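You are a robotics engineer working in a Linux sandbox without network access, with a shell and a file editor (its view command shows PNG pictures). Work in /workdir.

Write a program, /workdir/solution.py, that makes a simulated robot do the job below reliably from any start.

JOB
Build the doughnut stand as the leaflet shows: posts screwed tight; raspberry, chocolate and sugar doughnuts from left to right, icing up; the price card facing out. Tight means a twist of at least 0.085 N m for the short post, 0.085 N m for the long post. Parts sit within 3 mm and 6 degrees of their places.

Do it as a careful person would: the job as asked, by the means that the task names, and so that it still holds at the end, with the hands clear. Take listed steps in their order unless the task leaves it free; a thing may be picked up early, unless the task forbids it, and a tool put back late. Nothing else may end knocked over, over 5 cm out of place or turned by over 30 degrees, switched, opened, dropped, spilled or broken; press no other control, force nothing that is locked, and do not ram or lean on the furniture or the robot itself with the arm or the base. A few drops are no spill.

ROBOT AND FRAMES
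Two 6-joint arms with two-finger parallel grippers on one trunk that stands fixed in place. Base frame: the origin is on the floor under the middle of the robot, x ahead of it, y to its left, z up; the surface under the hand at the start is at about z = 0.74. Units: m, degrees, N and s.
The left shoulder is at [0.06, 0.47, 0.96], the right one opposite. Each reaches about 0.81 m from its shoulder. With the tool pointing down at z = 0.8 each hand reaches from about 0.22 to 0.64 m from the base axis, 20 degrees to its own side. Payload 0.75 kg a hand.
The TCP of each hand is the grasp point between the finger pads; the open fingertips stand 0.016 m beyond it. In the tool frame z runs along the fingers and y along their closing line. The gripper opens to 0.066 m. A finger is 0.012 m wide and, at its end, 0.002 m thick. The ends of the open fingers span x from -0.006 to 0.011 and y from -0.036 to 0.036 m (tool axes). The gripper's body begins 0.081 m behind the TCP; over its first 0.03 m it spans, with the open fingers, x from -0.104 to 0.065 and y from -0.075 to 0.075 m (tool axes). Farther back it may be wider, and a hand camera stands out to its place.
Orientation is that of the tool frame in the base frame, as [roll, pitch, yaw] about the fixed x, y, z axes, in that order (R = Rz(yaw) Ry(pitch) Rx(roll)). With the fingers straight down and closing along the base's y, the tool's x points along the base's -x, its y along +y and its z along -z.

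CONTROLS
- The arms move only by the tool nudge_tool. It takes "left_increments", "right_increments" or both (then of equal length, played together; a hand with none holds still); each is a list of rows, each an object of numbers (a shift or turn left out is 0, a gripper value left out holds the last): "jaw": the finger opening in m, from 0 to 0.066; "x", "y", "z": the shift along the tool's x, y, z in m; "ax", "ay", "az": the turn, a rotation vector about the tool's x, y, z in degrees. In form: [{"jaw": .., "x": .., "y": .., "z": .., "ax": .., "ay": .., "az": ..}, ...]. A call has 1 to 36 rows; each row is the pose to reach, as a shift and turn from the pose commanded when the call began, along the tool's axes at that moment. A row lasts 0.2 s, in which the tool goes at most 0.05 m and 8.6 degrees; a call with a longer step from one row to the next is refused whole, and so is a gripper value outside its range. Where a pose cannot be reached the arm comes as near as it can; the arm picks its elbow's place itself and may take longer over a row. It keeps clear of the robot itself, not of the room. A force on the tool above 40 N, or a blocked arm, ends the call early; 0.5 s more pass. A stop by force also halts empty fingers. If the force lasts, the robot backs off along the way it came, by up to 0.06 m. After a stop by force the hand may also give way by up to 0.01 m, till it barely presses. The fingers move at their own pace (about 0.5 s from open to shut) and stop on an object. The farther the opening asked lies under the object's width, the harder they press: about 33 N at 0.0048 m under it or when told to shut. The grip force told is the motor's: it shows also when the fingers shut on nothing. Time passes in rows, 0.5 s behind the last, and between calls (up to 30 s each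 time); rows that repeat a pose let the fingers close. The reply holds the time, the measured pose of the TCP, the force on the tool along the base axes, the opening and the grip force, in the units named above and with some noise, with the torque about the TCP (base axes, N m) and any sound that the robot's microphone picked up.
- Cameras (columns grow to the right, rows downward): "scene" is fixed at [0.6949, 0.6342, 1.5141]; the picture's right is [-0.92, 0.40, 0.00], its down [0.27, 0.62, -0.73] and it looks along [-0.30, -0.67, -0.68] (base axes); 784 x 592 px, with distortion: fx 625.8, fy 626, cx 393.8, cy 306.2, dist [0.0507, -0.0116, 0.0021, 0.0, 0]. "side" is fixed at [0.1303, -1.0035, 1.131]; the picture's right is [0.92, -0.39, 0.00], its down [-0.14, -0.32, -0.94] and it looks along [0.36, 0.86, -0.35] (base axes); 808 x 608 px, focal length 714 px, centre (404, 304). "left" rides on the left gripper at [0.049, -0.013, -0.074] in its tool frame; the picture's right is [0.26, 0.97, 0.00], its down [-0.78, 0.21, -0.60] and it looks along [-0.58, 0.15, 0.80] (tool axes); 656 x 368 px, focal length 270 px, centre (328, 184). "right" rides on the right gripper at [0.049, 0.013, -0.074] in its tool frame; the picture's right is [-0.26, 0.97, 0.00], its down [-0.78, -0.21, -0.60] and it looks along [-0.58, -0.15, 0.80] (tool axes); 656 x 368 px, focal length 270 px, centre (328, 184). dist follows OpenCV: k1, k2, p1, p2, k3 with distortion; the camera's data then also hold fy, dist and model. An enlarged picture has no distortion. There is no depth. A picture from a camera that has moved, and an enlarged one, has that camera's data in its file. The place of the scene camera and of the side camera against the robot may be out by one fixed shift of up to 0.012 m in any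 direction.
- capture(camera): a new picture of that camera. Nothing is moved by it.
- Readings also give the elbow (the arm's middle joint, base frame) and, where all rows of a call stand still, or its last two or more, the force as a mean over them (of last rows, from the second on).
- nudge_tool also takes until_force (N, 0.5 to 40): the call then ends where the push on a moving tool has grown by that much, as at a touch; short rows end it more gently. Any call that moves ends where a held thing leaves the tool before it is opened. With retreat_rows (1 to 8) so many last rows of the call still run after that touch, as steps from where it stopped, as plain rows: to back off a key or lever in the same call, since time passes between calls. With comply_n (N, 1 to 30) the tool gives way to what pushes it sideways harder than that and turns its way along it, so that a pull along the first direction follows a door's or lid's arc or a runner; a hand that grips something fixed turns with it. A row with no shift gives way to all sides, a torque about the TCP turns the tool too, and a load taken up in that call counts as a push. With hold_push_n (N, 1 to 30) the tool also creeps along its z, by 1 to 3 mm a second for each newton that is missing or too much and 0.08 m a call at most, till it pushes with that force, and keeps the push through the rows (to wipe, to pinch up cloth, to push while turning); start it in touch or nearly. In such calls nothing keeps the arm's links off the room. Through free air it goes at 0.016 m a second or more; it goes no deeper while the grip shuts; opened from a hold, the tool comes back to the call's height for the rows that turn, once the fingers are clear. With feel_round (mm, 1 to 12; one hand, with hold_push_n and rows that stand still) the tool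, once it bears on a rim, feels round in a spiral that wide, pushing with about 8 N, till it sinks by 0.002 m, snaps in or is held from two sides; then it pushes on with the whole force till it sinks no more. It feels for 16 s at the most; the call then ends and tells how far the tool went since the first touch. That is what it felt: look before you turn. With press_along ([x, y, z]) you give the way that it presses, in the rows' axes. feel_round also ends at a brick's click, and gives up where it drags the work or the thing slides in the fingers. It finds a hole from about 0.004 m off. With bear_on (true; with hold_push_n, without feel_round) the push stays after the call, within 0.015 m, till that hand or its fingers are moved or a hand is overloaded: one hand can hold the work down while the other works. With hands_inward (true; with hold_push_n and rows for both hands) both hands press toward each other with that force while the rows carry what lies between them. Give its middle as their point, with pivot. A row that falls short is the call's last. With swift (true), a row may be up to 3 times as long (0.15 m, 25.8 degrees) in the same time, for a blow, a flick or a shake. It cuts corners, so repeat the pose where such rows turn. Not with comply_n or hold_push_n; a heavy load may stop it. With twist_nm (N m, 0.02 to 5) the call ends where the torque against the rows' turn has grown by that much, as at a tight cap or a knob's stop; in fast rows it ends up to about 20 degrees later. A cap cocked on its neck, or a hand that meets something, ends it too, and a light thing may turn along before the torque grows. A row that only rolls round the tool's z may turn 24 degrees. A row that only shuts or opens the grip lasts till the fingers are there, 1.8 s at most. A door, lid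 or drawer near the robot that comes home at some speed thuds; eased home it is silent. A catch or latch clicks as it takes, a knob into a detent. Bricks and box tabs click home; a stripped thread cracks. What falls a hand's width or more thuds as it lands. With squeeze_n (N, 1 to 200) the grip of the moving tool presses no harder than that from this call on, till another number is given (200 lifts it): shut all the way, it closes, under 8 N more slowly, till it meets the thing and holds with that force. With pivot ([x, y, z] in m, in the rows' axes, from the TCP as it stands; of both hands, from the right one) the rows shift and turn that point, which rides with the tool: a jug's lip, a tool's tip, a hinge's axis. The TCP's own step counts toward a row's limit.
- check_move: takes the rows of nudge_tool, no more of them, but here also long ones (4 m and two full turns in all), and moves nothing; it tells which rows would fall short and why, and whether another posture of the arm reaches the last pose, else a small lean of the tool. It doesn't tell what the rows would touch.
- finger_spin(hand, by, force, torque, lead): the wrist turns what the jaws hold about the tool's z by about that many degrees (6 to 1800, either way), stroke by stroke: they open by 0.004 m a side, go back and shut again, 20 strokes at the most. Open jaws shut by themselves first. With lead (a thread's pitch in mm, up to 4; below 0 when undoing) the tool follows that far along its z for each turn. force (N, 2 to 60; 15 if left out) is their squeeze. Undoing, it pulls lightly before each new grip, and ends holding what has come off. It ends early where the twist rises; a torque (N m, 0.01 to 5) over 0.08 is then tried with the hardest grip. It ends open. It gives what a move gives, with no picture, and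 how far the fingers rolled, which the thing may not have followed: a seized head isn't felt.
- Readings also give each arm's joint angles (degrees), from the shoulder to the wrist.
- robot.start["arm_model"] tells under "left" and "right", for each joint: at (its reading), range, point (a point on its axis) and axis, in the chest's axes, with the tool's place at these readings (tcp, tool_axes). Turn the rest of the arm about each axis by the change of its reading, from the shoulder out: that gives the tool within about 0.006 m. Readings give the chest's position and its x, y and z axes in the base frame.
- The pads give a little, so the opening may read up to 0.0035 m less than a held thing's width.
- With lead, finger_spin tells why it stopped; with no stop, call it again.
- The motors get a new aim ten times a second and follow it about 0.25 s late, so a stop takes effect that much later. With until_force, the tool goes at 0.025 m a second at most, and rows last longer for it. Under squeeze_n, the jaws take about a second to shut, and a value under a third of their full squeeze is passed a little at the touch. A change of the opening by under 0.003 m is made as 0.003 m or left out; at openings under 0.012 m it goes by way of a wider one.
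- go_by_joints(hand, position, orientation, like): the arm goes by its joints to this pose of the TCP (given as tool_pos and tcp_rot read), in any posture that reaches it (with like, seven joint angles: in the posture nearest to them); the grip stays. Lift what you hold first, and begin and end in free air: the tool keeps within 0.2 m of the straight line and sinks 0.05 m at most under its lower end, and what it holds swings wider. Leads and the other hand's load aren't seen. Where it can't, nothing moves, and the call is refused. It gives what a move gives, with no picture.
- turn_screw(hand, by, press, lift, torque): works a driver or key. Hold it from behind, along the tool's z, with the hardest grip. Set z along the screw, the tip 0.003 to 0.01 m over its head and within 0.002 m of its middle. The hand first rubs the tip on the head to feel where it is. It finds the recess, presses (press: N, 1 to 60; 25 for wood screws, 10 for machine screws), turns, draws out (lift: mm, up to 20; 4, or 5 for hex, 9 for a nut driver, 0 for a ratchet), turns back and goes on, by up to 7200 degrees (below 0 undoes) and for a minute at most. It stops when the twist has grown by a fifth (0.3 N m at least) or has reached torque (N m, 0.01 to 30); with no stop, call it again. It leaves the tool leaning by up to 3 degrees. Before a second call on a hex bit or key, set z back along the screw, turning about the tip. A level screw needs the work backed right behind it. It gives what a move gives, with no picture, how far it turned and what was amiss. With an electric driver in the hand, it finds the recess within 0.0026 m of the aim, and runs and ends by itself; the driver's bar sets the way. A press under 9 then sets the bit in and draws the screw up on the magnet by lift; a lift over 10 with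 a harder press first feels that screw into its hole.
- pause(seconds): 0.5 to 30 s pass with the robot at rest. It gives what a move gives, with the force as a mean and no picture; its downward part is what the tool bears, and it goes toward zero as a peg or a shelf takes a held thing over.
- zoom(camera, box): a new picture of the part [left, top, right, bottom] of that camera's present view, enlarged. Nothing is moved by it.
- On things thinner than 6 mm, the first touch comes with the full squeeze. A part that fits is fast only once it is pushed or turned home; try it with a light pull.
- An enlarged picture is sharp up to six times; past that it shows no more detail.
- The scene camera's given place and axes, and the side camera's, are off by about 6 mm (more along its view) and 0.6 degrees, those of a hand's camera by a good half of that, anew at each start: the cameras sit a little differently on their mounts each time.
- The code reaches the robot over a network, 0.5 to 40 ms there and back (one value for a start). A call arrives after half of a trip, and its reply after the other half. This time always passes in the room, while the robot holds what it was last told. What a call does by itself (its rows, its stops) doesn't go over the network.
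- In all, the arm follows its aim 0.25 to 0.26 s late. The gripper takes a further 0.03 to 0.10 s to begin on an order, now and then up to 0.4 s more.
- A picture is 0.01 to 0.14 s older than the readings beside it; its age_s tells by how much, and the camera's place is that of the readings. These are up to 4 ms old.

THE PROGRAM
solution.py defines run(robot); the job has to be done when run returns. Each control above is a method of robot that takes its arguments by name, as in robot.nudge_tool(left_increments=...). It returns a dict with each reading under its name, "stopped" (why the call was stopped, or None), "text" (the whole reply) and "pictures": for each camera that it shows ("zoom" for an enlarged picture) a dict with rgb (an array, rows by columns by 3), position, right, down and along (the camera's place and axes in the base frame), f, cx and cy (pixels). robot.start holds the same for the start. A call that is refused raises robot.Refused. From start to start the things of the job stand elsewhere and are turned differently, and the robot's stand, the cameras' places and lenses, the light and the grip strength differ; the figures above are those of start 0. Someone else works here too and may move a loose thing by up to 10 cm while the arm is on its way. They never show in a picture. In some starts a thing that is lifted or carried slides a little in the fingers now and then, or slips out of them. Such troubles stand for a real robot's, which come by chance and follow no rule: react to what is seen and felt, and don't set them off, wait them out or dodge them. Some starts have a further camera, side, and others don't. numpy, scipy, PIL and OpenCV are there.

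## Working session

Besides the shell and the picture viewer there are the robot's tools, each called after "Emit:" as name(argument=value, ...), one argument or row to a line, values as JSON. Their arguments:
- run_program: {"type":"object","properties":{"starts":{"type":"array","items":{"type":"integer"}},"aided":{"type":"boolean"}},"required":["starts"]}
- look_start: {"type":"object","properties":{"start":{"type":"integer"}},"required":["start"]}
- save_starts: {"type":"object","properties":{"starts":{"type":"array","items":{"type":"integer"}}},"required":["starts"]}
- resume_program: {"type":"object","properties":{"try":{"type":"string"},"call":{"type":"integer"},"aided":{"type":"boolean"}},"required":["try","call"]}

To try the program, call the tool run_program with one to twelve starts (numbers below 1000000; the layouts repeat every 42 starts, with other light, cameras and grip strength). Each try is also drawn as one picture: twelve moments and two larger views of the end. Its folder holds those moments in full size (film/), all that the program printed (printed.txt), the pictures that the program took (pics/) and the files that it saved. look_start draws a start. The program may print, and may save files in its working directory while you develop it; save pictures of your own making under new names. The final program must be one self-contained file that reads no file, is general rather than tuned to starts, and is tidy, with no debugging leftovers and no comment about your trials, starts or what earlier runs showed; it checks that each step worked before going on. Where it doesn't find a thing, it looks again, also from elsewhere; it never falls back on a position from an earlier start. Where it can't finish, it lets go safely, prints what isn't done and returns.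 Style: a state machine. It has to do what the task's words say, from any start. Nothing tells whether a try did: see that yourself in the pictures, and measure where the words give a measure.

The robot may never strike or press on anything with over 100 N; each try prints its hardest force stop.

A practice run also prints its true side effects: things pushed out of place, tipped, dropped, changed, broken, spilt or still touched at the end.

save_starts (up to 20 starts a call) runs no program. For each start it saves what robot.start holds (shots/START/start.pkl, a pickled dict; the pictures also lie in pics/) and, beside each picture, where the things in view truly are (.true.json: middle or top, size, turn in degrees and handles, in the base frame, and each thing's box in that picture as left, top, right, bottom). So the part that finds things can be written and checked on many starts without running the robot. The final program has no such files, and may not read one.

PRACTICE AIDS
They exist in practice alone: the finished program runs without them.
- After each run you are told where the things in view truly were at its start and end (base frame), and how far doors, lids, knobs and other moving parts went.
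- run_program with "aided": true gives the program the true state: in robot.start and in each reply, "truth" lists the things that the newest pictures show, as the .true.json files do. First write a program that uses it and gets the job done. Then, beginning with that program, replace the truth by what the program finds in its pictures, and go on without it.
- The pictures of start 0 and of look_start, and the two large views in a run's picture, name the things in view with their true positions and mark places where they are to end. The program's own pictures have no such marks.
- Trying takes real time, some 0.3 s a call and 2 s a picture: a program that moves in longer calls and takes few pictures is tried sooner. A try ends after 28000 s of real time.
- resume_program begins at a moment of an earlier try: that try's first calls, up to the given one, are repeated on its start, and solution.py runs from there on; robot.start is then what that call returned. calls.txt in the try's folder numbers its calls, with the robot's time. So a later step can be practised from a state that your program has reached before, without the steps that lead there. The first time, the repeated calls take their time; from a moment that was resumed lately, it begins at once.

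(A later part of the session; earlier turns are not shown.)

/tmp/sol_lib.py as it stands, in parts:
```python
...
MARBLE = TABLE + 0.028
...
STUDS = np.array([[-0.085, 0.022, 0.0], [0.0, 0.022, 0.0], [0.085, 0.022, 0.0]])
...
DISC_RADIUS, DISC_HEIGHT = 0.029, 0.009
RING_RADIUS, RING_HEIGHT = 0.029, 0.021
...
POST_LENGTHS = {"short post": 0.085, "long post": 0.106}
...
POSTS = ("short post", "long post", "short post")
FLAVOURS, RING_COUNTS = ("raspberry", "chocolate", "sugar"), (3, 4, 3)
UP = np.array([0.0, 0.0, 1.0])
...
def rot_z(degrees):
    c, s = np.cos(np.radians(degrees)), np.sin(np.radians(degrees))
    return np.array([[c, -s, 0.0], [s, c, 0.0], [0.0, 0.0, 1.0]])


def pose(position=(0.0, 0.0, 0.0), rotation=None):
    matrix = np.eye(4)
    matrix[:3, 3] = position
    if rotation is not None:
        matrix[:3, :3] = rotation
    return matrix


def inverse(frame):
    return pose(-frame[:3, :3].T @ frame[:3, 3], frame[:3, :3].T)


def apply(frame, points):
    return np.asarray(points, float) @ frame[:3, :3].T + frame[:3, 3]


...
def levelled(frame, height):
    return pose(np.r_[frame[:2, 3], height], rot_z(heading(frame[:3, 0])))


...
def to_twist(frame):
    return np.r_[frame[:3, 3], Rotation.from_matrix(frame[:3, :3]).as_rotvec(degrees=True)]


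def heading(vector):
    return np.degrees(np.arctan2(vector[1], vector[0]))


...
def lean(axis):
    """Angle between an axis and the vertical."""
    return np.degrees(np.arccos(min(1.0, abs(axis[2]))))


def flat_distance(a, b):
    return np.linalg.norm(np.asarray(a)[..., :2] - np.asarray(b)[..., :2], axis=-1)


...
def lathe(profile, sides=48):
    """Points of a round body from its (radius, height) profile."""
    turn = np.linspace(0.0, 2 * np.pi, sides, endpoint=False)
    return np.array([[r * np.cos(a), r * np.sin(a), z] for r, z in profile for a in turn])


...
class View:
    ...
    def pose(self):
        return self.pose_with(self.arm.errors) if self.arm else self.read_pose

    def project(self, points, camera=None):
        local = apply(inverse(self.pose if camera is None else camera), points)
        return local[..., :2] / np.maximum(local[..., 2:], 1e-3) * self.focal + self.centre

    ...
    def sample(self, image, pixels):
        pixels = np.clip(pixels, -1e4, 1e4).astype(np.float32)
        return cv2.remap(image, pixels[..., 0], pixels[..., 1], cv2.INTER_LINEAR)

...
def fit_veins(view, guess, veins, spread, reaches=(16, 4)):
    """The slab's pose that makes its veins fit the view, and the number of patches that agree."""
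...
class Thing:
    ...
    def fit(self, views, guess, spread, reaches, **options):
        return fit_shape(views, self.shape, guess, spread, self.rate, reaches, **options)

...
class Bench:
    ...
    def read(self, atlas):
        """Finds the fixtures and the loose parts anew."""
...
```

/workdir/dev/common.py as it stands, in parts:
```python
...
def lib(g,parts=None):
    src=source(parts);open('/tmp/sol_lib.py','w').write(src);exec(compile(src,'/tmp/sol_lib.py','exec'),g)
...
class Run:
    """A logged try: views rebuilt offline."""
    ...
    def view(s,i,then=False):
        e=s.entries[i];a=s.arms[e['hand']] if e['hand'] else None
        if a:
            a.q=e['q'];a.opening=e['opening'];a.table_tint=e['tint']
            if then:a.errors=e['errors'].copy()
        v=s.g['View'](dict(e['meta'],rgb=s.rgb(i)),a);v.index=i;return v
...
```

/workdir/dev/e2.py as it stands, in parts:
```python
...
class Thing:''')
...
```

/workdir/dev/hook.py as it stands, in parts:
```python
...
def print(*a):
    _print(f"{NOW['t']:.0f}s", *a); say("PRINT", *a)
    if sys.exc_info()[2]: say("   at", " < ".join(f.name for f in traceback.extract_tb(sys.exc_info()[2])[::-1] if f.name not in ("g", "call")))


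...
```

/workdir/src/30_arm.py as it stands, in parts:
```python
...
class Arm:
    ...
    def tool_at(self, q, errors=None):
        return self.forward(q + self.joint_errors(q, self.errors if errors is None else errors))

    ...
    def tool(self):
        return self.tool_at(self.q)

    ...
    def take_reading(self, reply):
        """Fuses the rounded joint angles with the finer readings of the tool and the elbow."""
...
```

Emit:
run_program(
  starts=[21,4,5],
)

```text
start 21: the program ran to its end; ended at 1278 s after 856 calls; force stops 0; side effects: stand card is still touched; picture: runs/026_start21/film.png
truly, at the start (base frame, m): marble stand base middle [0.414, 0.036, 0.762], turned 47.0 degrees; price card middle [0.334, 0.344, 0.775], turned -95.0 degrees; slate disc middle [0.362, 0.461, 0.744], turned -149.0 degrees; mini raspberry doughnut middle [0.38, -0.286, 0.756], turned 94.0 degrees; mini raspberry doughnut middle [0.585, -0.253, 0.756], turned 114.0 degrees; mini raspberry doughnut middle [0.3, -0.419, 0.756], turned -170.0 degrees; slate disc middle [0.62, 0.248, 0.744], turned -28.0 degrees; mini chocolate doughnut middle [0.279, -0.269, 0.756], turned 67.0 degrees; mini chocolate doughnut middle [0.459, -0.195, 0.756], turned 2.0 degrees; mini chocolate doughnut middle [0.47, -0.365, 0.756], turned 69.0 degrees; mini chocolate doughnut middle [0.374, -0.201, 0.756], turned 136.0 degrees; slate disc middle [0.614, 0.134, 0.744], turned -12.0 degrees; mini sugar doughnut middle [0.385, -0.371, 0.756], turned -157.0 degrees; mini sugar doughnut middle [0.667, -0.386, 0.75], turned 16.0 degrees; mini sugar doughnut middle [0.465, -0.28, 0.756], turned -23.0 degrees; short post middle [0.49, 0.337, 0.79], turned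 -73.0 degrees
truly, at the end (base frame, m): marble stand base middle [0.386, 0.077, 0.762], turned 46.0 degrees; price card middle [0.26, 0.569, 1.022], turned 20.0 degrees; slate disc middle [0.311, 0.032, 0.772], turned 177.0 degrees; mini raspberry doughnut middle [0.311, 0.033, 0.787], turned 90.0 degrees; mini raspberry doughnut middle [0.31, 0.029, 0.808], turned 161.0 degrees; mini raspberry doughnut middle [0.31, 0.033, 0.829], turned -103.0 degrees; slate disc middle [0.37, 0.093, 0.772], turned -38.0 degrees; mini chocolate doughnut middle [0.371, 0.095, 0.829], turned 90.0 degrees; mini chocolate doughnut middle [0.371, 0.093, 0.787], turned 29.0 degrees; mini chocolate doughnut middle [0.37, 0.095, 0.85], turned 137.0 degrees; mini chocolate doughnut middle [0.37, 0.094, 0.808], turned 150.0 degrees; slate disc middle [0.429, 0.155, 0.772], turned -67.0 degrees; mini sugar doughnut middle [0.43, 0.157, 0.808], turned -137.0 degrees; mini sugar doughnut middle [0.43, 0.157, 0.829], turned 53.0 degrees; mini sugar doughnut middle [0.431, 0.156, 0.787], turned -15.0 degrees; short post middle [0.429, 0.154, 0.819], turned -139.0 degrees
1255s Setback in CARD: there is no room to fit the card
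1262s Setback in CARD: there is no room to fit the card
1268s Setback in CARD: there is no room to fit the card
1273s Setback in CARD: there is no room to fit the card
calls 856 t 1277.8 views 153 cpu 57

start 4: the program ran to its end; ended at 1769 s after 1206 calls; force stops 0; side effects: stand card is still touched; picture: runs/026_start4/film.png
truly, at the start (base frame, m): marble stand base middle [0.398, 0.118, 0.762], turned -8.0 degrees; price card middle [0.398, 0.327, 0.775], turned -99.0 degrees; slate disc middle [0.337, 0.52, 0.744], turned 61.0 degrees; mini raspberry doughnut middle [0.407, -0.163, 0.756], turned 100.0 degrees; mini raspberry doughnut middle [0.574, -0.134, 0.756], turned 167.0 degrees; mini raspberry doughnut middle [0.346, -0.304, 0.756], turned -8.0 degrees; slate disc middle [0.496, 0.269, 0.744], turned 90.0 degrees; mini chocolate doughnut middle [0.323, -0.178, 0.756], turned -59.0 degrees; mini chocolate doughnut middle [0.476, -0.065, 0.756], turned 8.0 degrees; mini chocolate doughnut middle [0.505, -0.233, 0.756], turned 75.0 degrees; mini chocolate doughnut middle [0.392, -0.08, 0.756], turned 142.0 degrees; slate disc middle [0.445, 0.595, 0.744], turned 3.0 degrees; mini sugar doughnut middle [0.421, -0.247, 0.756], turned -151.0 degrees; mini sugar doughnut middle [0.52, -0.43, 0.75], turned -168.0 degrees; mini sugar doughnut middle [0.491, -0.149, 0.756], turned -17.0 degrees; short post middle [0.665, 0.334, 0.79], turned -124.0 degrees
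truly, at the end (base frame, m): marble stand base middle [0.395, 0.122, 0.762], turned -8.0 degrees; price card middle [0.258, 0.573, 1.024], turned 19.0 degrees; slate disc middle [0.314, 0.157, 0.772], turned 3.0 degrees; mini raspberry doughnut middle [0.313, 0.154, 0.808], turned 149.0 degrees; mini raspberry doughnut middle [0.317, 0.157, 0.787], turned -154.0 degrees; mini raspberry doughnut middle [0.313, 0.156, 0.829], turned 57.0 degrees; slate disc middle [0.483, 0.131, 0.772], turned -29.0 degrees; mini chocolate doughnut middle [0.396, 0.143, 0.808], turned -20.0 degrees; mini chocolate doughnut middle [0.397, 0.143, 0.85], turned -15.0 degrees; mini chocolate doughnut middle [0.398, 0.143, 0.829], turned 97.0 degrees; mini chocolate doughnut middle [0.397, 0.143, 0.787], turned 83.0 degrees; slate disc middle [0.398, 0.144, 0.772], turned -125.0 degrees; mini sugar doughnut middle [0.484, 0.134, 0.808], turned 137.0 degrees; mini sugar doughnut middle [0.482, 0.134, 0.829], turned 166.0 degrees; mini sugar doughnut middle [0.48, 0.132, 0.787], turned -75.0 degrees; short post middle [0.483, 0.132, 0.819], turned 106.0 degrees
1641s Setback in DOUGHNUTS: the base is not where it was
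1752s Setback in CARD: there is no room to fit the card
1759s Setback in CARD: there is no room to fit the card
1764s Setback in CARD: there is no room to fit the card
calls 1206 t 1768.8 views 169 cpu 69

start 5: the program ran to its end; ended at 6 s after 10 calls; force stops 0; side effects: none; picture: runs/026_start5/film.png
truly, at the start (base frame, m): marble stand base middle [0.427, 0.074, 0.762], turned -59.0 degrees; price card middle [0.357, 0.316, 0.775], turned -105.0 degrees; slate disc middle [0.513, 0.502, 0.744], turned 26.0 degrees; mini raspberry doughnut middle [0.472, -0.222, 0.756], turned 90.0 degrees; mini raspberry doughnut middle [0.706, -0.252, 0.752], turned -166.0 degrees; mini raspberry doughnut middle [0.399, -0.4, 0.75], turned -65.0 degrees; slate disc middle [0.411, 0.495, 0.744], turned -145.0 degrees; mini chocolate doughnut middle [0.387, -0.223, 0.756], turned -69.0 degrees; mini chocolate doughnut middle [0.557, -0.137, 0.756], turned -2.0 degrees; mini chocolate doughnut middle [0.557, -0.307, 0.756], turned 65.0 degrees; mini chocolate doughnut middle [0.472, -0.137, 0.756], turned 132.0 degrees; slate disc middle [0.615, 0.152, 0.744], turned 87.0 degrees; mini sugar doughnut middle [0.472, -0.307, 0.756], turned -161.0 degrees; mini sugar doughnut middle [0.688, -0.355, 0.754], turned -101.0 degrees; mini sugar doughnut middle [0.557, -0.222, 0.756], turned -27.0 degrees; short post middle [0.606, 0.375, 0.79], turned -91.0 degrees
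truly, at the end (base frame, m): marble stand base middle [0.427, 0.074, 0.762], turned -59.0 degrees; price card middle [0.357, 0.316, 0.775], turned -105.0 degrees; slate disc middle [0.513, 0.502, 0.744], turned 26.0 degrees; mini raspberry doughnut middle [0.472, -0.222, 0.756], turned 90.0 degrees; mini raspberry doughnut middle [0.706, -0.252, 0.752], turned -166.0 degrees; mini raspberry doughnut middle [0.399, -0.4, 0.75], turned -65.0 degrees; slate disc middle [0.411, 0.495, 0.744], turned -145.0 degrees; mini chocolate doughnut middle [0.387, -0.223, 0.756], turned -69.0 degrees; mini chocolate doughnut middle [0.557, -0.137, 0.756], turned -2.0 degrees; mini chocolate doughnut middle [0.557, -0.307, 0.756], turned 65.0 degrees; mini chocolate doughnut middle [0.472, -0.137, 0.756], turned 132.0 degrees; slate disc middle [0.615, 0.152, 0.744], turned 87.0 degrees; mini sugar doughnut middle [0.472, -0.307, 0.756], turned -161.0 degrees; mini sugar doughnut middle [0.688, -0.355, 0.754], turned -101.0 degrees; mini sugar doughnut middle [0.557, -0.222, 0.756], turned -27.0 degrees; short post middle [0.606, 0.375, 0.79], turned -91.0 degrees
1s Setback in SURVEY: 0.0661 is not a number from 0 to 0.066
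2s Setback in RECOVER: 0.0661 is not a number from 0 to 0.066
4s Setback in RECOVER: 0.0661 is not a number from 0 to 0.066
5s Setback in RECOVER: 0.0661 is not a number from 0 to 0.066
6s Traceback (most recent call last):
  File "solution.py", line 2059, in call
    reply = getattr(self._r, name)(**kw)
           ~~~~~~~~~~~~^^
Refused: 0.0661 is not a number from 0 to 0.066

calls 5 t 6.1 views 0 cpu 1
```

View /workdir/runs/026_start21/film.png

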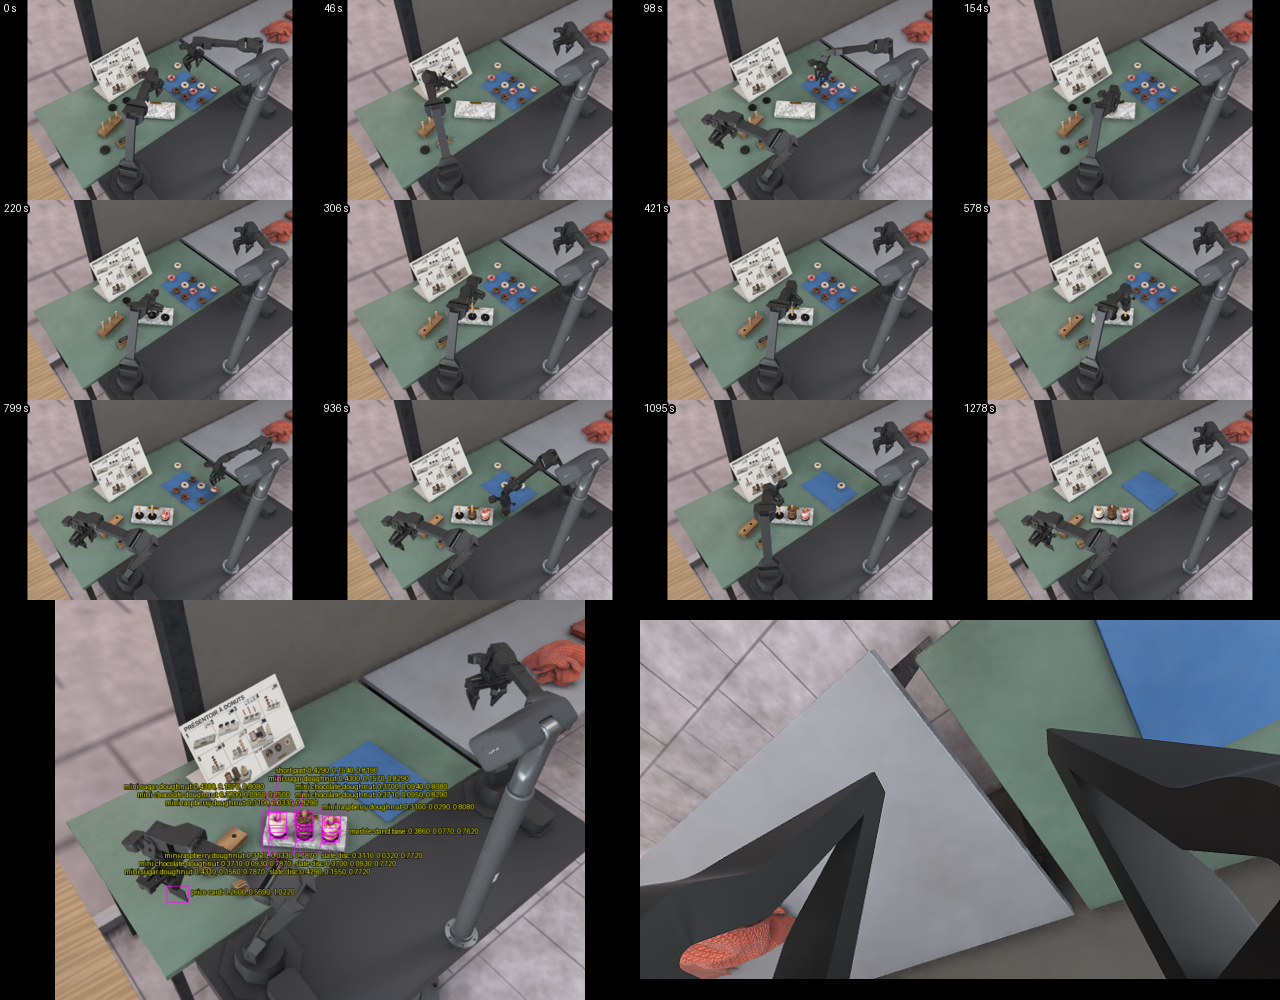

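```bash
cd /workdir && sed -n '/DOUGHNUTS/,$p' runs/026_start21/trace.txt | cut -c1-130 | tail -75; cat dev/common.py dev/show.py dev/resume.py dev/ed.py
```

```text
1061s c726 v121    picked True 0.0488 3.6
1061s c726 v121 set_down [ 276. -120.  740.]
1068s c730 v121    press 0.7 of 0.0 [1.3 0.2]
1070s c732 v121 == call 732 DOUGHNUTS
1070s c732 v121 pick left sugar [ 277.3 -119.8  740. ] tilt 20 az -70
1083s c735 v122    fit sugar  [-3.2  0.2  0.4 -1.5  0.   0. ] s0.89
1084s c737 v123    fit sugar  [ 0.4 -0.5 -0.4 -1.   0.   0. ] s0.94
1091s c742 v124    held sugar [-1.4 -0.5  1. ] [ 0.   0.2 -0. ] s0.96
1091s c742 v124    picked True 0.0478 3.2
1091s c742 v124 thread_ring 2
1095s c744 v125    held sugar [ 0.  -0.1  0.1] [0.  0.3 0. ] s0.88
1095s c744 v125    veins 27 [ 0.5 -0.6  0.3 -0. ]
1104s c750 v126 == call 750 DOUGHNUTS
1104s c750 v126 ferry
1114s c753 v127 pick right sugar [ 384. -368.  746.] tilt 0 az 20
1116s c755 v128    fit sugar  [-0.  -2.9 -0.5  0.5  1.4 -0. ] s0.97
1118s c757 v129    fit sugar  [-0.1  0.3  0.9  0.5 -0.2  0. ] s0.94
1125s c762 v130    held sugar [-1.1  0.7 -0.4] [0. 0. 0.] s0.95
1125s c762 v130    picked True 0.0462 3.8
1125s c762 v130 set_down [ 276. -120.  740.]
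1132s c766 v130    press -0.1 of 0.0 [0.  0.5]
1134s c768 v130 == call 768 DOUGHNUTS
1134s c768 v130 pick left sugar [ 276.  -119.5  740. ] tilt 20 az -70
1147s c771 v131    fit sugar  [-1.7 -0.3 -0.7 -2.8  4.1  0. ] s0.88
1148s c773 v132    fit sugar  [-0.  -0.3 -0.3 -1.   0.7 -0. ] s0.90
1156s c778 v133    held sugar [-0.9  0.2  0.7] [-0.   0.3  0. ] s0.96
1156s c778 v133    picked True 0.0488 3.6
1156s c778 v133 thread_ring 2
1160s c780 v134    held sugar [0.5 0.  0.3] [0.  0.2 0. ] s0.86
1160s c780 v134    veins 27 [ 0.5 -0.8 -0.   0. ]
1168s c787 v135 == call 787 DOUGHNUTS
1168s c787 v135 ferry
1178s c790 v136 pick right sugar [ 660. -388.  740.] tilt 10 az 10
1182s c792 v137    fit sugar  [ 3.8  0.7  1.4  1.8 -0.5  0. ] s1.00
1183s c794 v138    fit sugar  [-0.1  0.1  0.4  0.3 -0.1 -0. ] s1.00
1193s c802 v139    held sugar [ 0.9  0.  -0.4] [0.  0.4 0. ] s0.91
1193s c802 v139    picked True 0.0481 2.7
1193s c802 v139 set_down [ 276. -120.  740.]
1201s c806 v139    press -0.2 of 0.0 [-0.2 -0.5]
1203s c808 v139 == call 808 DOUGHNUTS
1203s c808 v139 pick left sugar [ 275.8 -120.5  740. ] tilt 20 az -70
1216s c811 v140    fit sugar  [-0.4 -0.1 -1.8 -3.6  0.3 -0. ] s1.00
1217s c813 v141    fit sugar  [ 0.2 -0.1  0.5 -0.4  0.2 -0. ] s1.00
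1225s c819 v142    held sugar [-1.5  0.4  0.2] [0.  0.7 0. ] s1.00
1225s c819 v142    picked True 0.0495 2.5
1225s c819 v142 thread_ring 2
1229s c821 v143    held sugar [ 0.2 -0.   0.1] [0.  0.3 0. ] s0.80
1229s c821 v143    veins 20 [ 0.5 -0.4  0.1 -0.1]
1238s c830 v144 == call 830 CARD
1238s c830 v144 pick left card [332. 340. 752.] tilt 0 az -96
1247s c836 v147    fit card  [-3.5  4.3 -0.4  3.7  0.5  0.6] s0.90
1249s c838 v148    fit card  [-0.3  0.9  0.1  1.2  0.2  0. ] s0.90
1255s c843 v149    held card [15.   0.4 -4. ] [ 0.  16.2  0.4] s0.13
1255s c843 v149    picked True 0.0019 29.0
1255s c843 v149 insert_card
1255s c843 v149 PRINT Setback in CARD: there is no room to fit the card
1255s c843 v149    at hover_over < insert_card < card < work
1259s c845 v149 find_base
1262s c847 v150    veins 79 [-0.1 -0.6 -0.2 -0. ]
1262s c847 v150 == call 847 CARD
1262s c847 v150 insert_card
1262s c847 v150 PRINT Setback in CARD: there is no room to fit the card
1262s c847 v150    at hover_over < insert_card < card < work
1266s c849 v150 find_base
1268s c851 v151    veins 87 [-0.1 -0.5 -0.5 -0. ]
1268s c851 v151 == call 851 CARD
1268s c851 v151 insert_card
1268s c851 v151 PRINT Setback in CARD: there is no room to fit the card
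1268s c851 v151    at hover_over < insert_card < card < work
1271s c853 v151 find_base
1273s c855 v152    veins 86 [-0.1 -0.6 -0.1 -0. ]
1273s c855 v152 == call 855 CARD
1273s c855 v152 insert_card
1273s c855 v152 PRINT Setback in CARD: there is no room to fit the card
1273s c855 v152    at hover_over < insert_card < card < work
import glob,pickle,sys,json,os
import numpy as np
np.set_printoptions(precision=2,suppress=True,linewidth=200)
def source(parts=None):
    return ''.join(open(f).read() for f in sorted(glob.glob('/workdir/src/*.py')) if parts is None or int(os.path.basename(f)[:2])<=parts)
def lib(g,parts=None):
    src=source(parts);open('/tmp/sol_lib.py','w').write(src);exec(compile(src,'/tmp/sol_lib.py','exec'),g)
class Stub:
    class Refused(Exception):pass
    def __init__(s,n):s.start=pickle.load(open(f'/workdir/shots/{n}/start.pkl','rb'))
TRUTH=pickle.load(open('/workdir/dev/truth.pkl','rb'))

import cv2
class Run:
    """A logged try: views rebuilt offline."""
    def __init__(s,path,g,own_errors=True):
        s.path=path if '/' in path else sorted(glob.glob(f'/workdir/runs/{path}*'))[-1]
        s.log=pickle.load(open(s.path+'/log.pkl','rb'));s.n=int(s.path.split('start')[-1]);s.g=g
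        s.robot=Stub(s.n%42 if s.n%42<32 else 0)
        s.entries=[e for e in s.log if e['kind']=='view'];s.notes=[e for e in s.log if e['kind']=='note'];s.calls=[e for e in s.log if e['kind']=='call']
        s.arms={h:g['Arm'](s.robot,h) for h in('left','right')}
        for h,a in s.arms.items():
            es=[e for e in s.entries if e['hand']==h]
            if es:a.errors=es[-1]['errors'].copy()
    def rgb(s,i):return cv2.imdecode(np.frombuffer(s.entries[i]['png'],np.uint8),1)[...,::-1].copy()
    def view(s,i,then=False):
        e=s.entries[i];a=s.arms[e['hand']] if e['hand'] else None
        if a:
            a.q=e['q'];a.opening=e['opening'];a.table_tint=e['tint']
            if then:a.errors=e['errors'].copy()
        v=s.g['View'](dict(e['meta'],rgb=s.rgb(i)),a);v.index=i;return v
    def tagged(s,tag):return [e['index'] for e in s.entries if e['tag']==tag]
def sheet(ims,out,cols=3,w=520,labels=None):
    res=[]
    for k,im in enumerate(ims):
        im=np.asarray(im)
        if im.ndim==2:im=np.dstack([np.clip(im*255 if im.dtype!=np.uint8 else im,0,255).astype(np.uint8)]*3)
        im=cv2.resize(im[...,::-1].copy(),(w,int(im.shape[0]*w/im.shape[1])),interpolation=cv2.INTER_AREA if im.shape[1]>w else cv2.INTER_CUBIC)
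        cv2.putText(im,str(labels[k] if labels else k),(4,14),0,0.5,(0,255,255),1);res.append(im)
    rows=[]
    for i in range(0,len(res),cols):
        r=res[i:i+cols];h=max(x.shape[0] for x in r)
        rows.append(np.hstack([np.pad(x,((0,h-x.shape[0]),(0,0),(0,0))) for x in r]+[np.zeros((h,w,3),np.uint8)]*(cols-len(r))))
    cv2.imwrite('/workdir/out/'+out,np.vstack(rows))
# show.py run cols width idx|a-b|tag ...
from common import *
lib(globals())
r=Run(sys.argv[1],globals());idx=[]
for a in sys.argv[4:]:
    if a[0].isdigit():
        p=a.split('-');idx+=list(range(int(p[0]),int(p[-1])+1))
    else:idx+=r.tagged(a)
idx=[i for i in idx if i<len(r.entries)]
sheet([r.rgb(i) for i in idx],'a.png',int(sys.argv[2]),int(sys.argv[3]),[f"{i} {r.entries[i]['tag']}" for i in idx])
# resume.py RUN CALL [experiments]: builds solution.py that goes on from the last snapshot at or before CALL
import sys,pickle,zlib,base64,glob;sys.path.insert(0,'/workdir/dev')
import numpy as np
from common import source
def build(snap,names):
    blob=base64.b64encode(zlib.compress(pickle.dumps(snap))).decode()
    s=source()+open('/workdir/dev/hook.py').read()+f'\nimport zlib,base64\nSNAP=pickle.loads(zlib.decompress(base64.b64decode("{blob}")))\n'+''.join(open(f'/workdir/dev/{a}.py').read() for a in names)
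    compile(s,'solution.py','exec');open('/workdir/solution.py','w').write(s);print('resume at call',snap['call'],snap.get('state'),len(s)//1000,'kB')
if __name__=='__main__':
    log=pickle.load(open(sorted(glob.glob(f'/workdir/runs/{sys.argv[1]}*'))[-1]+'/log.pkl','rb'))
    snap=[e for e in log if e.get('what')=='snap' and e['call']<=int(sys.argv[2])][-1]
    snap['bench']['veins']=[e for e in log if e.get('what')=='bench'][-1]['veins'].astype(np.float16)
    build(snap,sys.argv[3:])
def sub(f,a,b):
    f='/workdir/src/'+[x for x in __import__('os').listdir('/workdir/src') if x.startswith(str(f))][0]
    s=open(f).read(); assert s.count(a)==1,(f,a[:60],s.count(a)); open(f,'w').write(s.replace(a,b))
def cut(f,a,b,new):
    f='/workdir/src/'+[x for x in __import__('os').listdir('/workdir/src') if x.startswith(str(f))][0]
    s=open(f).read();i=s.index(a);j=s.index(b,i);open(f,'w').write(s[:i]+new+s[j:])
```

```bash
cd /workdir/dev && ls ../runs/026_start4 && cat > t25.py <<'EOF'
# ring placement: predicted offset at release vs truth (stand frame, mm)
from common import *
lib(globals())
import re
def truth_end(path):
    for f in ('result.txt','truth.txt','reply.txt'):
        if os.path.exists(path+'/'+f): return open(path+'/'+f).read()
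for name in sys.argv[1:]:
    r=Run(name,globals())
    log=r.log
    for i,e in enumerate(log):
        if e['kind']=='note' and e.get('what')=='veins' and r.entries[e['view']]['tag']=='thread_ring':
            hand=r.entries[e['view']]['hand'];arm=r.arms[hand]
            f=[x for x in log[:i] if x.get('what')=='fit'][-1]
            held=f['found'] if f['support']>=0.5 else f['guess']
            S=e['found']
            out=[]
            for c in log[i:]:
                if c['kind']!='call':continue
                if c['name']!='nudge_tool':break
                arm.take_reading(c['reply']);p=apply(inverse(S),(arm.tool@held)[:3,3])
                st=STUDS[np.argmin(flat_distance(STUDS,p))]
                out.append((c['kw'][hand+'_increments'][0]['jaw'],(p-st)*1e3,c['reply'][hand+'_opening']))
            k=[j for j,o in enumerate(out) if o[0]>0.05][0]
            T=inverse(S)@arm.tool
            print(f['thing'][:4],e['view'],hand,'n',e['n'],'tilt %.0f az %.0f'%(lean(T[:3,2]),heading(-T[:3,0])),'top',out[k-3][1].round(1),'low',out[k-1][1].round(1),'open',out[k][1].round(1),'back',out[k+1][1].round(1),'w %.1f'%(out[k-1][2]*1e3))
EOF
python3 t25.py 026_start21 026_start4
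```

```text
calls.txt
film
film.png
log.pkl
pics
printed.txt
solution.py
trace.txt
rasp 74 right n 55 tilt 2 az 0 top [ 0.1 -0.7 97.8] low [ 2.   0.9 17.4] open [ 2.2  1.  17.6] back [ 2.3  0.9 54.3] w 47.6
rasp 79 right n 48 tilt 2 az 20 top [ 0.2  0.7 99.2] low [ 0.4 -0.4 31.1] open [ 1.6 -0.1 30.1] back [ 1.3 -0.8 65.4] w 48.6
rasp 84 right n 26 tilt 10 az 30 top [ 0.5  0.2 99.2] low [ 1.  -1.1 52.7] open [ 0.9 -0.8 52.7] back [-2.8  3.1 87.3] w 46.2
choc 89 right n 46 tilt 20 az 31 top [  1.2   0.3 121.8] low [ 0.8 -1.5 28.9] open [ 1.5 -1.3 29.8] back [-8.4 -5.5 66.7] w 49.6
choc 98 left n 45 tilt 11 az -121 top [  0.5   0.4 117.7] low [-0.2  0.4 31.4] open [-0.   1.2 31.1] back [ 1.6  6.5 66.6] w 52.0
choc 107 left n 69 tilt 17 az -100 top [ -0.2   0.4 117.2] low [-0.3 -0.5 53.5] open [-0.3  0.2 53. ] back [ 0.7 10.5 87.1] w 46.7
choc 116 left n 57 tilt 10 az -90 top [ -0.4   1.4 117. ] low [-0.  -0.4 73.4] open [-0.3  0.4 72.4] back [  0.9  10.5 104.9] w 46.2
suga 125 left n 27 tilt 18 az -131 top [ 0.9 -0.3 97.6] low [-0.1  0.1 10.4] open [-0.1  0.3 10.3] back [ 7.1  8.1 44.8] w 47.8
suga 134 left n 27 tilt 15 az -141 top [ 0.4 -0.1 98.3] low [ 0.2 -0.1 32.3] open [-0.5  1.7 31.4] back [ 5.2  9.3 65. ] w 48.6
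suga 143 left n 20 tilt 17 az -129 top [-0.7  0.3 97.8] low [-0.2 -0.5 52.1] open [-0.4 -0.  52. ] back [ 7.   7.6 85.4] w 49.5
rasp 81 right n 46 tilt 24 az 70 top [-0.6 -0.8 96.4] low [ 2.   0.3 10.2] open [ 2.2  0.3 11.7] back [ -1.4 -11.7  45.4] w 49.7
rasp 90 left n 36 tilt 2 az -30 top [ 0.8 -0.2 99.2] low [ 1.2 -0.3 32.2] open [-0.1 -0.5 31.5] back [-2.1  2.  65.6] w 50.3
rasp 99 left n 31 tilt 2 az -29 top [  0.6  -0.3 100. ] low [ 1.1  0.1 52.5] open [ 0.7 -0.2 52.4] back [-1.8  1.1 85.9] w 50.4
choc 104 left n 32 tilt 28 az -110 top [ -0.8  -0.  118.7] low [ 1.1 -0.4 17.1] open [ 1.7 -0.2 17. ] back [ 6.8 15.4 47.7] w 50.8
choc 113 left n 15 tilt 2 az -50 top [  0.1  -0.3 120.3] low [ 0.2  0.  37.6] open [ 0.7 -0.3 37.6] back [ 1.2 -0.3 71.4] w 49.4
choc 122 left n 38 tilt 1 az -50 top [  0.8  -0.4 120.7] low [ 2.1 -1.3 55.1] open [ 2.2 -2.  55. ] back [ 1.1 -1.6 89.7] w 52.3
choc 131 left n 35 tilt 3 az -99 top [  0.3   0.9 119.5] low [ 0.4 -0.2 74. ] open [ 0.7 -0.7 73.8] back [  1.6   2.5 107.4] w 51.3
suga 140 left n 16 tilt 1 az -149 top [ 0.1 -0.4 96.5] low [-0.2  0.  15.9] open [-0.9  0.5 15.5] back [-0.6  0.5 50.3] w 51.6Traceback (most recent call last):
  File "/workdir/dev/t25.py", line 24, in <module>
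    k=[j for j,o in enumerate(out) if o[0]>0.05][0]
      ~~~~~~~~~~~~~~~~~~~~~~~~~~~~~~~~~~~~~~~~~~^^^
IndexError: list index out of range
```

```bash
cd /workdir/dev && python3 show.py 026_start4 3 600 79 80 81 82 90 91 122 123 140 141 149 150
```

```text
(no output)
```

View /workdir/out/a.png

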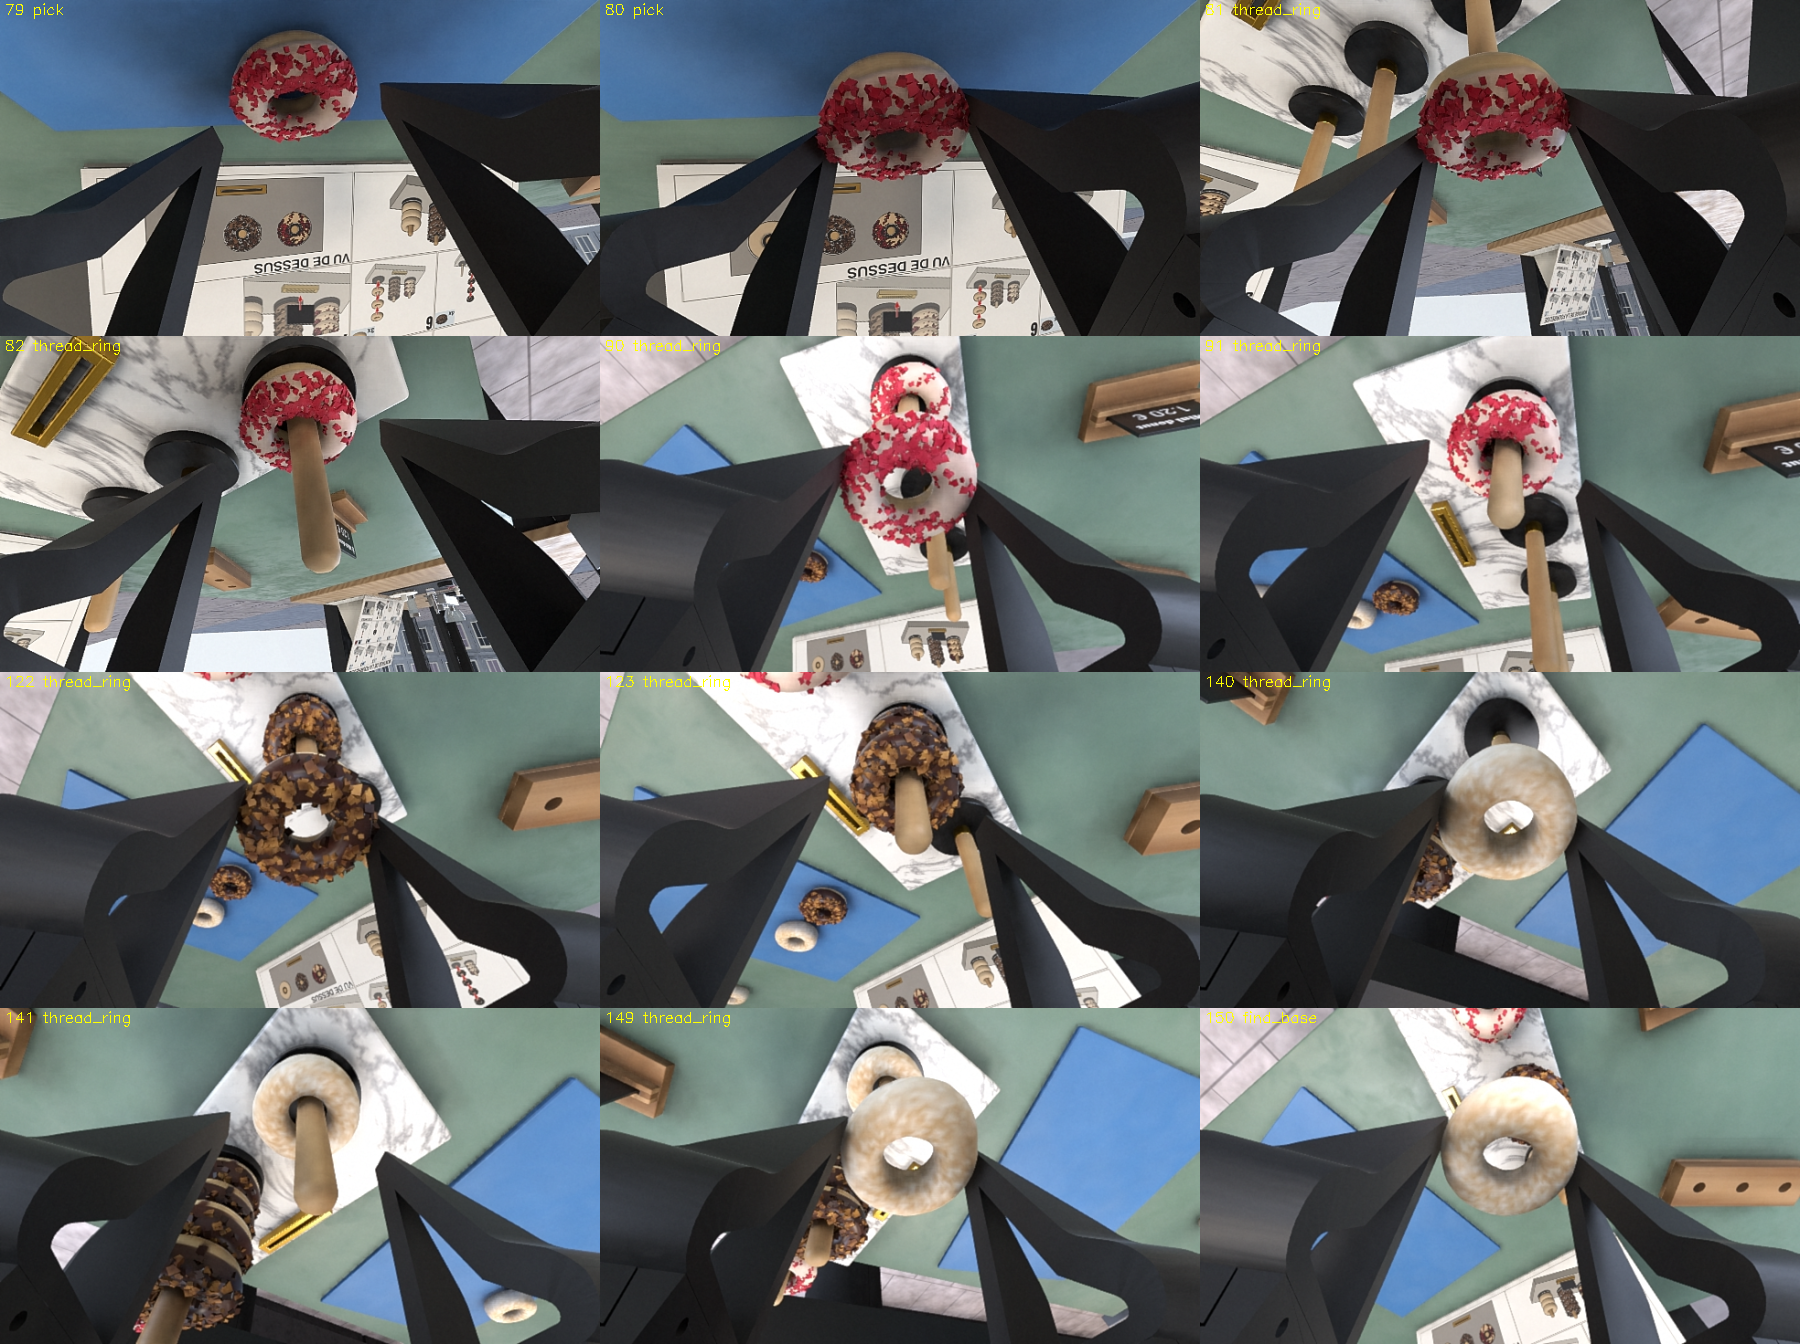

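```bash
cd /workdir/dev && cat > t26.py <<'EOF'
from common import *
lib(globals())
for name in sys.argv[1:]:
    r=Run(name,globals());log=r.log
    veins=[e for e in log if e.get('what')=='bench'][-1]['veins']
    for i,e in enumerate(log):
        if e['kind']=='note' and e.get('what')=='veins' and r.entries[e['view']]['tag']=='thread_ring' and r.entries[e['view']+1]['tag']=='thread_ring' and e['n']>=8:
            hand=r.entries[e['view']]['hand'];arm=r.arms[hand]
            f=[x for x in log[:i] if x.get('what')=='fit'][-1]
            held=f['found'] if f['support']>=0.5 else f['guess']
            S=e['found'];v=r.view(e['view']+1)
            S2,n=fit_veins(v,S,veins,(0.004,0.004,0.001,0.01,0.01,0.4))
            S3,n3=fit_veins(v,S,veins,(0.004,0.004,0.002,1,1,0.4))
            k=FLAVOURS.index(f['thing']);st=STUDS[k]
            top=DISC_HEIGHT+POST_LENGTHS[POSTS[k]]
            post=Thing(POSTS[k],S@pose(st+DISC_HEIGHT*UP))
            P,s=post.fit([v],post.pose,(0.004,0.004,0.0005,0.01,0.01,0.01),(0.004,0.002,0.001),keep=lambda p:p[:,2]>post.height-0.025)
            d=lambda X,h=0.03:(apply(inverse(S)@X,st+h*UP)-st-h*UP)*1e3
            print(f['thing'][:4],e['view'],hand[0],'n',e['n'],n,n3,'low',d(S2).round(1),'free',d(S3).round(1),to_twist(inverse(S)@S3)[3:5].round(2),'post',((apply(inverse(S),P[:3,3])-st-DISC_HEIGHT*UP)*1e3).round(1),round(s,2))
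EOF
python3 t26.py 026_start21 026_start4
```

```text
rasp 74 r n 55 110 110 low [-0.2 -0.2  0.2] free [-0.2 -0.2 -0.3] [-0.24 -0.11] post [-0.7  0.   1. ] 1.0
rasp 79 r n 48 87 88 low [-0.2 -0.1 -0.1] free [-0.2  0.  -0.5] [-0.27 -0.09] post [-0.3  0.1  0.5] 0.98
rasp 84 r n 26 55 55 low [-0.4 -0.   0.5] free [-0.4 -0.1 -0.1] [-0.11 -0.2 ] post [ 1.2 -0.1  0.6] 0.84
choc 89 r n 46 34 36 low [ 0.2 -0.1  0.3] free [ 0.5  0.  -0.5] [-0.35 -0.16] post [1.4 0.3 0.1] 0.82
choc 98 l n 45 73 72 low [-0.1 -0.1 -0.1] free [-0.3 -0.2  0.2] [ 0.27 -0.11] post [-0.5 -0.   0.8] 1.0
choc 107 l n 69 47 47 low [ 0.   0.3 -0. ] free [-0.1  0.2 -0. ] [ 0.05 -0.07] post [-0.4  0.1  0.8] 0.98
choc 116 l n 57 30 30 low [-0.3 -0.1  0.1] free [-0.4 -0.2  0.2] [ 0.2  -0.08] post [-0.7 -0.6  0.7] 0.95
suga 125 l n 27 44 44 low [-0.   0.4 -0.1] free [ 0.   0.3 -0. ] [ 0.12 -0.  ] post [-0.3  0.3  0.8] 1.0
suga 134 l n 27 32 31 low [-0.2  0.2  0.4] free [-0.3  0.3  0.5] [-0.03 -0.15] post [-0.6 -0.1  1.1] 1.0
suga 143 l n 20 23 23 low [-0.2 -0.1 -0.1] free [-0.3 -0.1  0. ] [ 0.1  -0.17] post [-0.6 -0.3  0.8] 1.0
rasp 81 r n 46 49 48 low [ 0.   0.2 -0.2] free [ 0.2  0.5 -0.8] [-0.21 -0.11] post [0.3 0.  0.6] 0.95
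rasp 90 l n 36 72 71 low [ 0.2  0.1 -0.1] free [ 0.2 -0.2 -0.1] [ 0.31 -0.07] post [ 1.2 -0.3  0.8] 0.9
rasp 99 l n 31 78 73 low [ 0.1 -0.1 -0.3] free [ 0.1 -0.4 -0.3] [ 0.32 -0.11] post [ 1.1 -0.4  0.7] 0.92
choc 104 l n 32 48 50 low [ 0.1  0.3 -0.3] free [0.2 0.3 0. ] [0.32 0.06] post [0.8 1.  0.4] 0.88
choc 113 l n 15 45 45 low [ 0.2 -0.1 -0.2] free [ 0.1 -0.3 -0. ] [ 0.32 -0.07] post [ 0.7 -0.5  0.7] 0.94
choc 122 l n 38 43 44 low [ 0.2  0.  -0.1] free [ 0.1 -0.2  0.1] [ 0.31 -0.06] post [ 0.7 -0.4  0.8] 1.0
choc 131 l n 35 22 22 low [0.2 0.2 0.3] free [ 0.1 -0.   0.5] [ 0.37 -0.07] post [ 0.7 -0.6  0.8] 1.0
suga 140 l n 16 23 24 low [ 0.3  0.1 -0.1] free [ 0.2 -0.2  0.4] [ 0.55 -0.03] post [ 0.2 -0.6  0.4] 0.96
suga 151 l n 13 30 30 low [ 0.2  0.2 -0. ] free [-0.1  0.   0.6] [ 0.46 -0.27] post [ 0.2 -0.4  0.1] 1.0
suga 160 l n 13 16 19 low [ 0.   0.4 -0. ] free [-0.3  0.2  0.4] [ 0.41 -0.2 ] post [ 0.1 -0.   0.7] 0.98
```

```bash
cd /workdir/dev && cat > t27.py <<'EOF'
from common import *
lib(globals())
ang=np.radians(np.arange(0,360,1.5))[:,None];tub=np.radians(np.arange(-10,150,4))[None,:]
rad=0.0195+0.009*np.cos(tub)
SURF=np.stack([rad*np.cos(ang),rad*np.sin(ang),0.0105*(1+np.sin(tub))+0*ang],-1)
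NORM=np.stack([np.cos(tub)*np.cos(ang),np.cos(tub)*np.sin(ang),np.sin(tub)+0*ang],-1)
def detail(v):
    g=np.log(v.smooth+10).mean(2)
    return g-cv2.GaussianBlur(g,(0,0),5)
def facing(v,P):
    ray=apply(inverse(P),v.pose[:3,3])-SURF;ray/=np.linalg.norm(ray,axis=-1,keepdims=True)
    return (np.sum(ray*NORM,-1)>0.35)&(v.sample(v.open,v.project(apply(P,SURF)))>0.99)
TR={'026_start21':([0.386,0.077,46],[(311,33),(310,29),(310,33),(371,93),(370,94),(371,95),(370,95),(431,156),(430,157),(430,157)],[(311,32),(370,93),(429,154.5)]),
    '026_start4':([0.395,0.122,-8],[(317,157),(313,154),(313,156),(397,143),(396,143),(398,143),(397,143),(480,132),(484,134),(482,134)],[(314,156.3),(398,144),(483,131.5)])}
ims=[]
for name in sys.argv[1:]:
    r=Run(name,globals());log=r.log;cnt=0
    for i,e in enumerate(log):
        if e['kind']=='note' and e.get('what')=='veins' and r.entries[e['view']]['tag']=='thread_ring' and r.entries[e['view']+1]['tag']=='thread_ring' and e['n']>=8:
            hand=r.entries[e['view']]['hand'];arm=r.arms[hand]
            fs=[x for x in log[:i] if x.get('what')=='fit']
            f=fs[-1];held=f['found'] if f['support']>=0.5 else f['guess']
            pre=[x for x in fs if not x['held']][-1];v0=r.view(pre['views'][-1]);P0=pre['found']
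            S=e['found'];v=r.view(e['view']+1)
            k=FLAVOURS.index(f['thing']);st=STUDS[k];level=cnt-(0,3,7)[k]
            G=v.arm.tool_at(v.q)@pose((0,0,0.035))@held
            G=levelled(G,MARBLE+DISC_HEIGHT+level*RING_HEIGHT+S[2,3]-MARBLE);G[:2,3]=apply(S,st)[:2]
            G=G@pose(rotation=rot_z(-heading(P0[:3,0]))@P0[:3,:3])
            mask=v.open.copy();px=v.project(apply(S@pose(st+(DISC_HEIGHT)*UP),lathe([(0.008,(level+0.7)*RING_HEIGHT),(0.008,POST_LENGTHS[POSTS[k]])],16)))
            cv2.fillConvexPoly(mask,cv2.convexHull(px.astype(np.int32)),0);v.open=mask
            m=facing(v0,P0)&facing(v,G);pts=SURF[m][None]
            ref=v0.sample(detail(v0),v0.project(apply(P0,pts)))[0];ref=(ref-ref.mean())/ref.std();d1=detail(v);cam=v.pose
            def score(x):
                s=v.sample(d1,v.project(apply(G@pose((x[0]*1e-3,x[1]*1e-3,0),rot_z(x[2])),pts),cam))[0]
                return np.mean(ref*(s-s.mean())/s.std())
            grid=[(a,b,c) for a in np.arange(-5,5.1,0.7) for b in np.arange(-5,5.1,0.7) for c in (-6,-3,0,3,6)]
            sc=[score(x) for x in grid];x=grid[int(np.argmax(sc))]
            from scipy.optimize import minimize
            o=minimize(lambda x:-score(x),x,method='Nelder-Mead',options=dict(xatol=0.03,initial_simplex=np.array(x)+np.vstack([np.zeros(3),np.diag([.4,.4,1.5])])))
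            off=(inverse(S)@G)[:3,:3]@np.r_[o.x[:2],0]
            tr=TR[name];t=rot_z(-tr[0][2])[:2,:2]@(np.array(tr[1][cnt])-tr[2][k])
            for c in log[i:]:
                if c['kind']=='call':
                    if c['kw'][hand+'_increments'][0]['jaw']>0.05:break
                    arm.take_reading(c['reply'])
            T=inverse(S)@arm.tool;p=(apply(T,held[:3,3])-st)*1e3;az=heading(-T[:3,0])
            loc=lambda d:(rot_z(-az)[:2,:2]@d[:2]).round(1)
            print(f['thing'][:4],e['view'],hand[0],'ncc %.2f'%-o.fun,'spin %.1f'%o.x[2],'| tool-az frame: seen',loc(off),'truth',loc(t),'pred',loc(p),'drop %.0f'%(p[2]-9-21*level),'tilt %.0f'%lean(T[:3,2]))
            cnt+=1
EOF
python3 t27.py 026_start21 026_start4
```

```text
rasp 74 r ncc 0.78 spin -0.5 | tool-az frame: seen [2.8 1.6] truth [0.7 0.7] pred [2.  0.9] drop 8 tilt 2
rasp 79 r ncc 0.85 spin 0.7 | tool-az frame: seen [-1.4  0.8] truth [-3.1 -0.3] pred [ 0.2 -0.5] drop 1 tilt 2
rasp 84 r ncc 0.20 spin -4.8 | tool-az frame: seen [-1.9  5.6] truth [0.7 1.2] pred [ 0.3 -1.5] drop 2 tilt 10
choc 89 r ncc 0.58 spin 0.6 | tool-az frame: seen [ 1.9 -1.7] truth [ 0.2 -1. ] pred [-0.1 -1.7] drop 20 tilt 19
choc 98 l ncc 0.65 spin -2.1 | tool-az frame: seen [0.  0.4] truth [-1.   0.3] pred [-0.2 -0.4] drop 1 tilt 11
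choc 107 l ncc 0.80 spin -3.0 | tool-az frame: seen [1.2 1.6] truth [-1.  2.] pred [ 0.5 -0.2] drop 3 tilt 17
choc 116 l ncc 0.76 spin -2.3 | tool-az frame: seen [0.8 1.4] truth [-1.4  1.5] pred [ 0.4 -0. ] drop 1 tilt 10
suga 125 l ncc 0.53 spin 1.9 | tool-az frame: seen [-0.7  1.3] truth [-1.3  2.1] pred [-0.  -0.1] drop 1 tilt 18
suga 134 l ncc 0.55 spin 5.3 | tool-az frame: seen [-2.4  0.4] truth [-2.6  0.8] pred [-0.1  0.2] drop 2 tilt 16
suga 143 l ncc 0.66 spin 0.5 | tool-az frame: seen [-1.3  1.6] truth [-2.4  1.3] pred [0.5 0.2] drop 1 tilt 17
rasp 81 r ncc 0.63 spin 6.7 | tool-az frame: seen [ 3.7 -2. ] truth [ 2.  -2.3] pred [ 0.9 -1.7] drop 1 tilt 24
rasp 90 l ncc 0.85 spin -1.3 | tool-az frame: seen [ 0.9 -1.4] truth [ 0.6 -2.4] pred [1.1 0.4] drop 2 tilt 3
rasp 99 l ncc 0.84 spin 1.1 | tool-az frame: seen [ 0.9 -0.4] truth [-0.6 -0.8] pred [1.  0.6] drop 1 tilt 2
choc 104 l ncc 0.67 spin -0.1 | tool-az frame: seen [2.8 0. ] truth [ 1.4 -0.4] pred [0.  1.2] drop 8 tilt 28
choc 113 l ncc 0.83 spin -1.3 | tool-az frame: seen [ 1.5 -1.8] truth [-0.2 -2.2] pred [0.2 0.2] drop 8 tilt 2
choc 122 l ncc 0.75 spin -0.4 | tool-az frame: seen [ 3.8 -0.2] truth [ 0.8 -0.5] pred [2.4 0.8] drop 4 tilt 1
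choc 131 l ncc 0.53 spin 0.0 | tool-az frame: seen [ 2.9 -0.7] truth [ 1.2 -0.7] pred [0.2 0.4] drop 2 tilt 3
suga 140 l ncc 0.52 spin 0.3 | tool-az frame: seen [ 2.4 -0.9] truth [ 2.6 -1.6] pred [ 0.1 -0.1] drop 7 tilt 1
suga 151 l ncc 0.39 spin -4.5 | tool-az frame: seen [-1.9 -2.2] truth [-1.5 -2.2] pred [ 1.3 -0.4] drop 1 tilt 7
suga 160 l ncc 0.52 spin -7.7 | tool-az frame: seen [ 0.4 -2. ] truth [-0.  -2.7] pred [ 1.2 -1.6] drop -1 tilt 5
```

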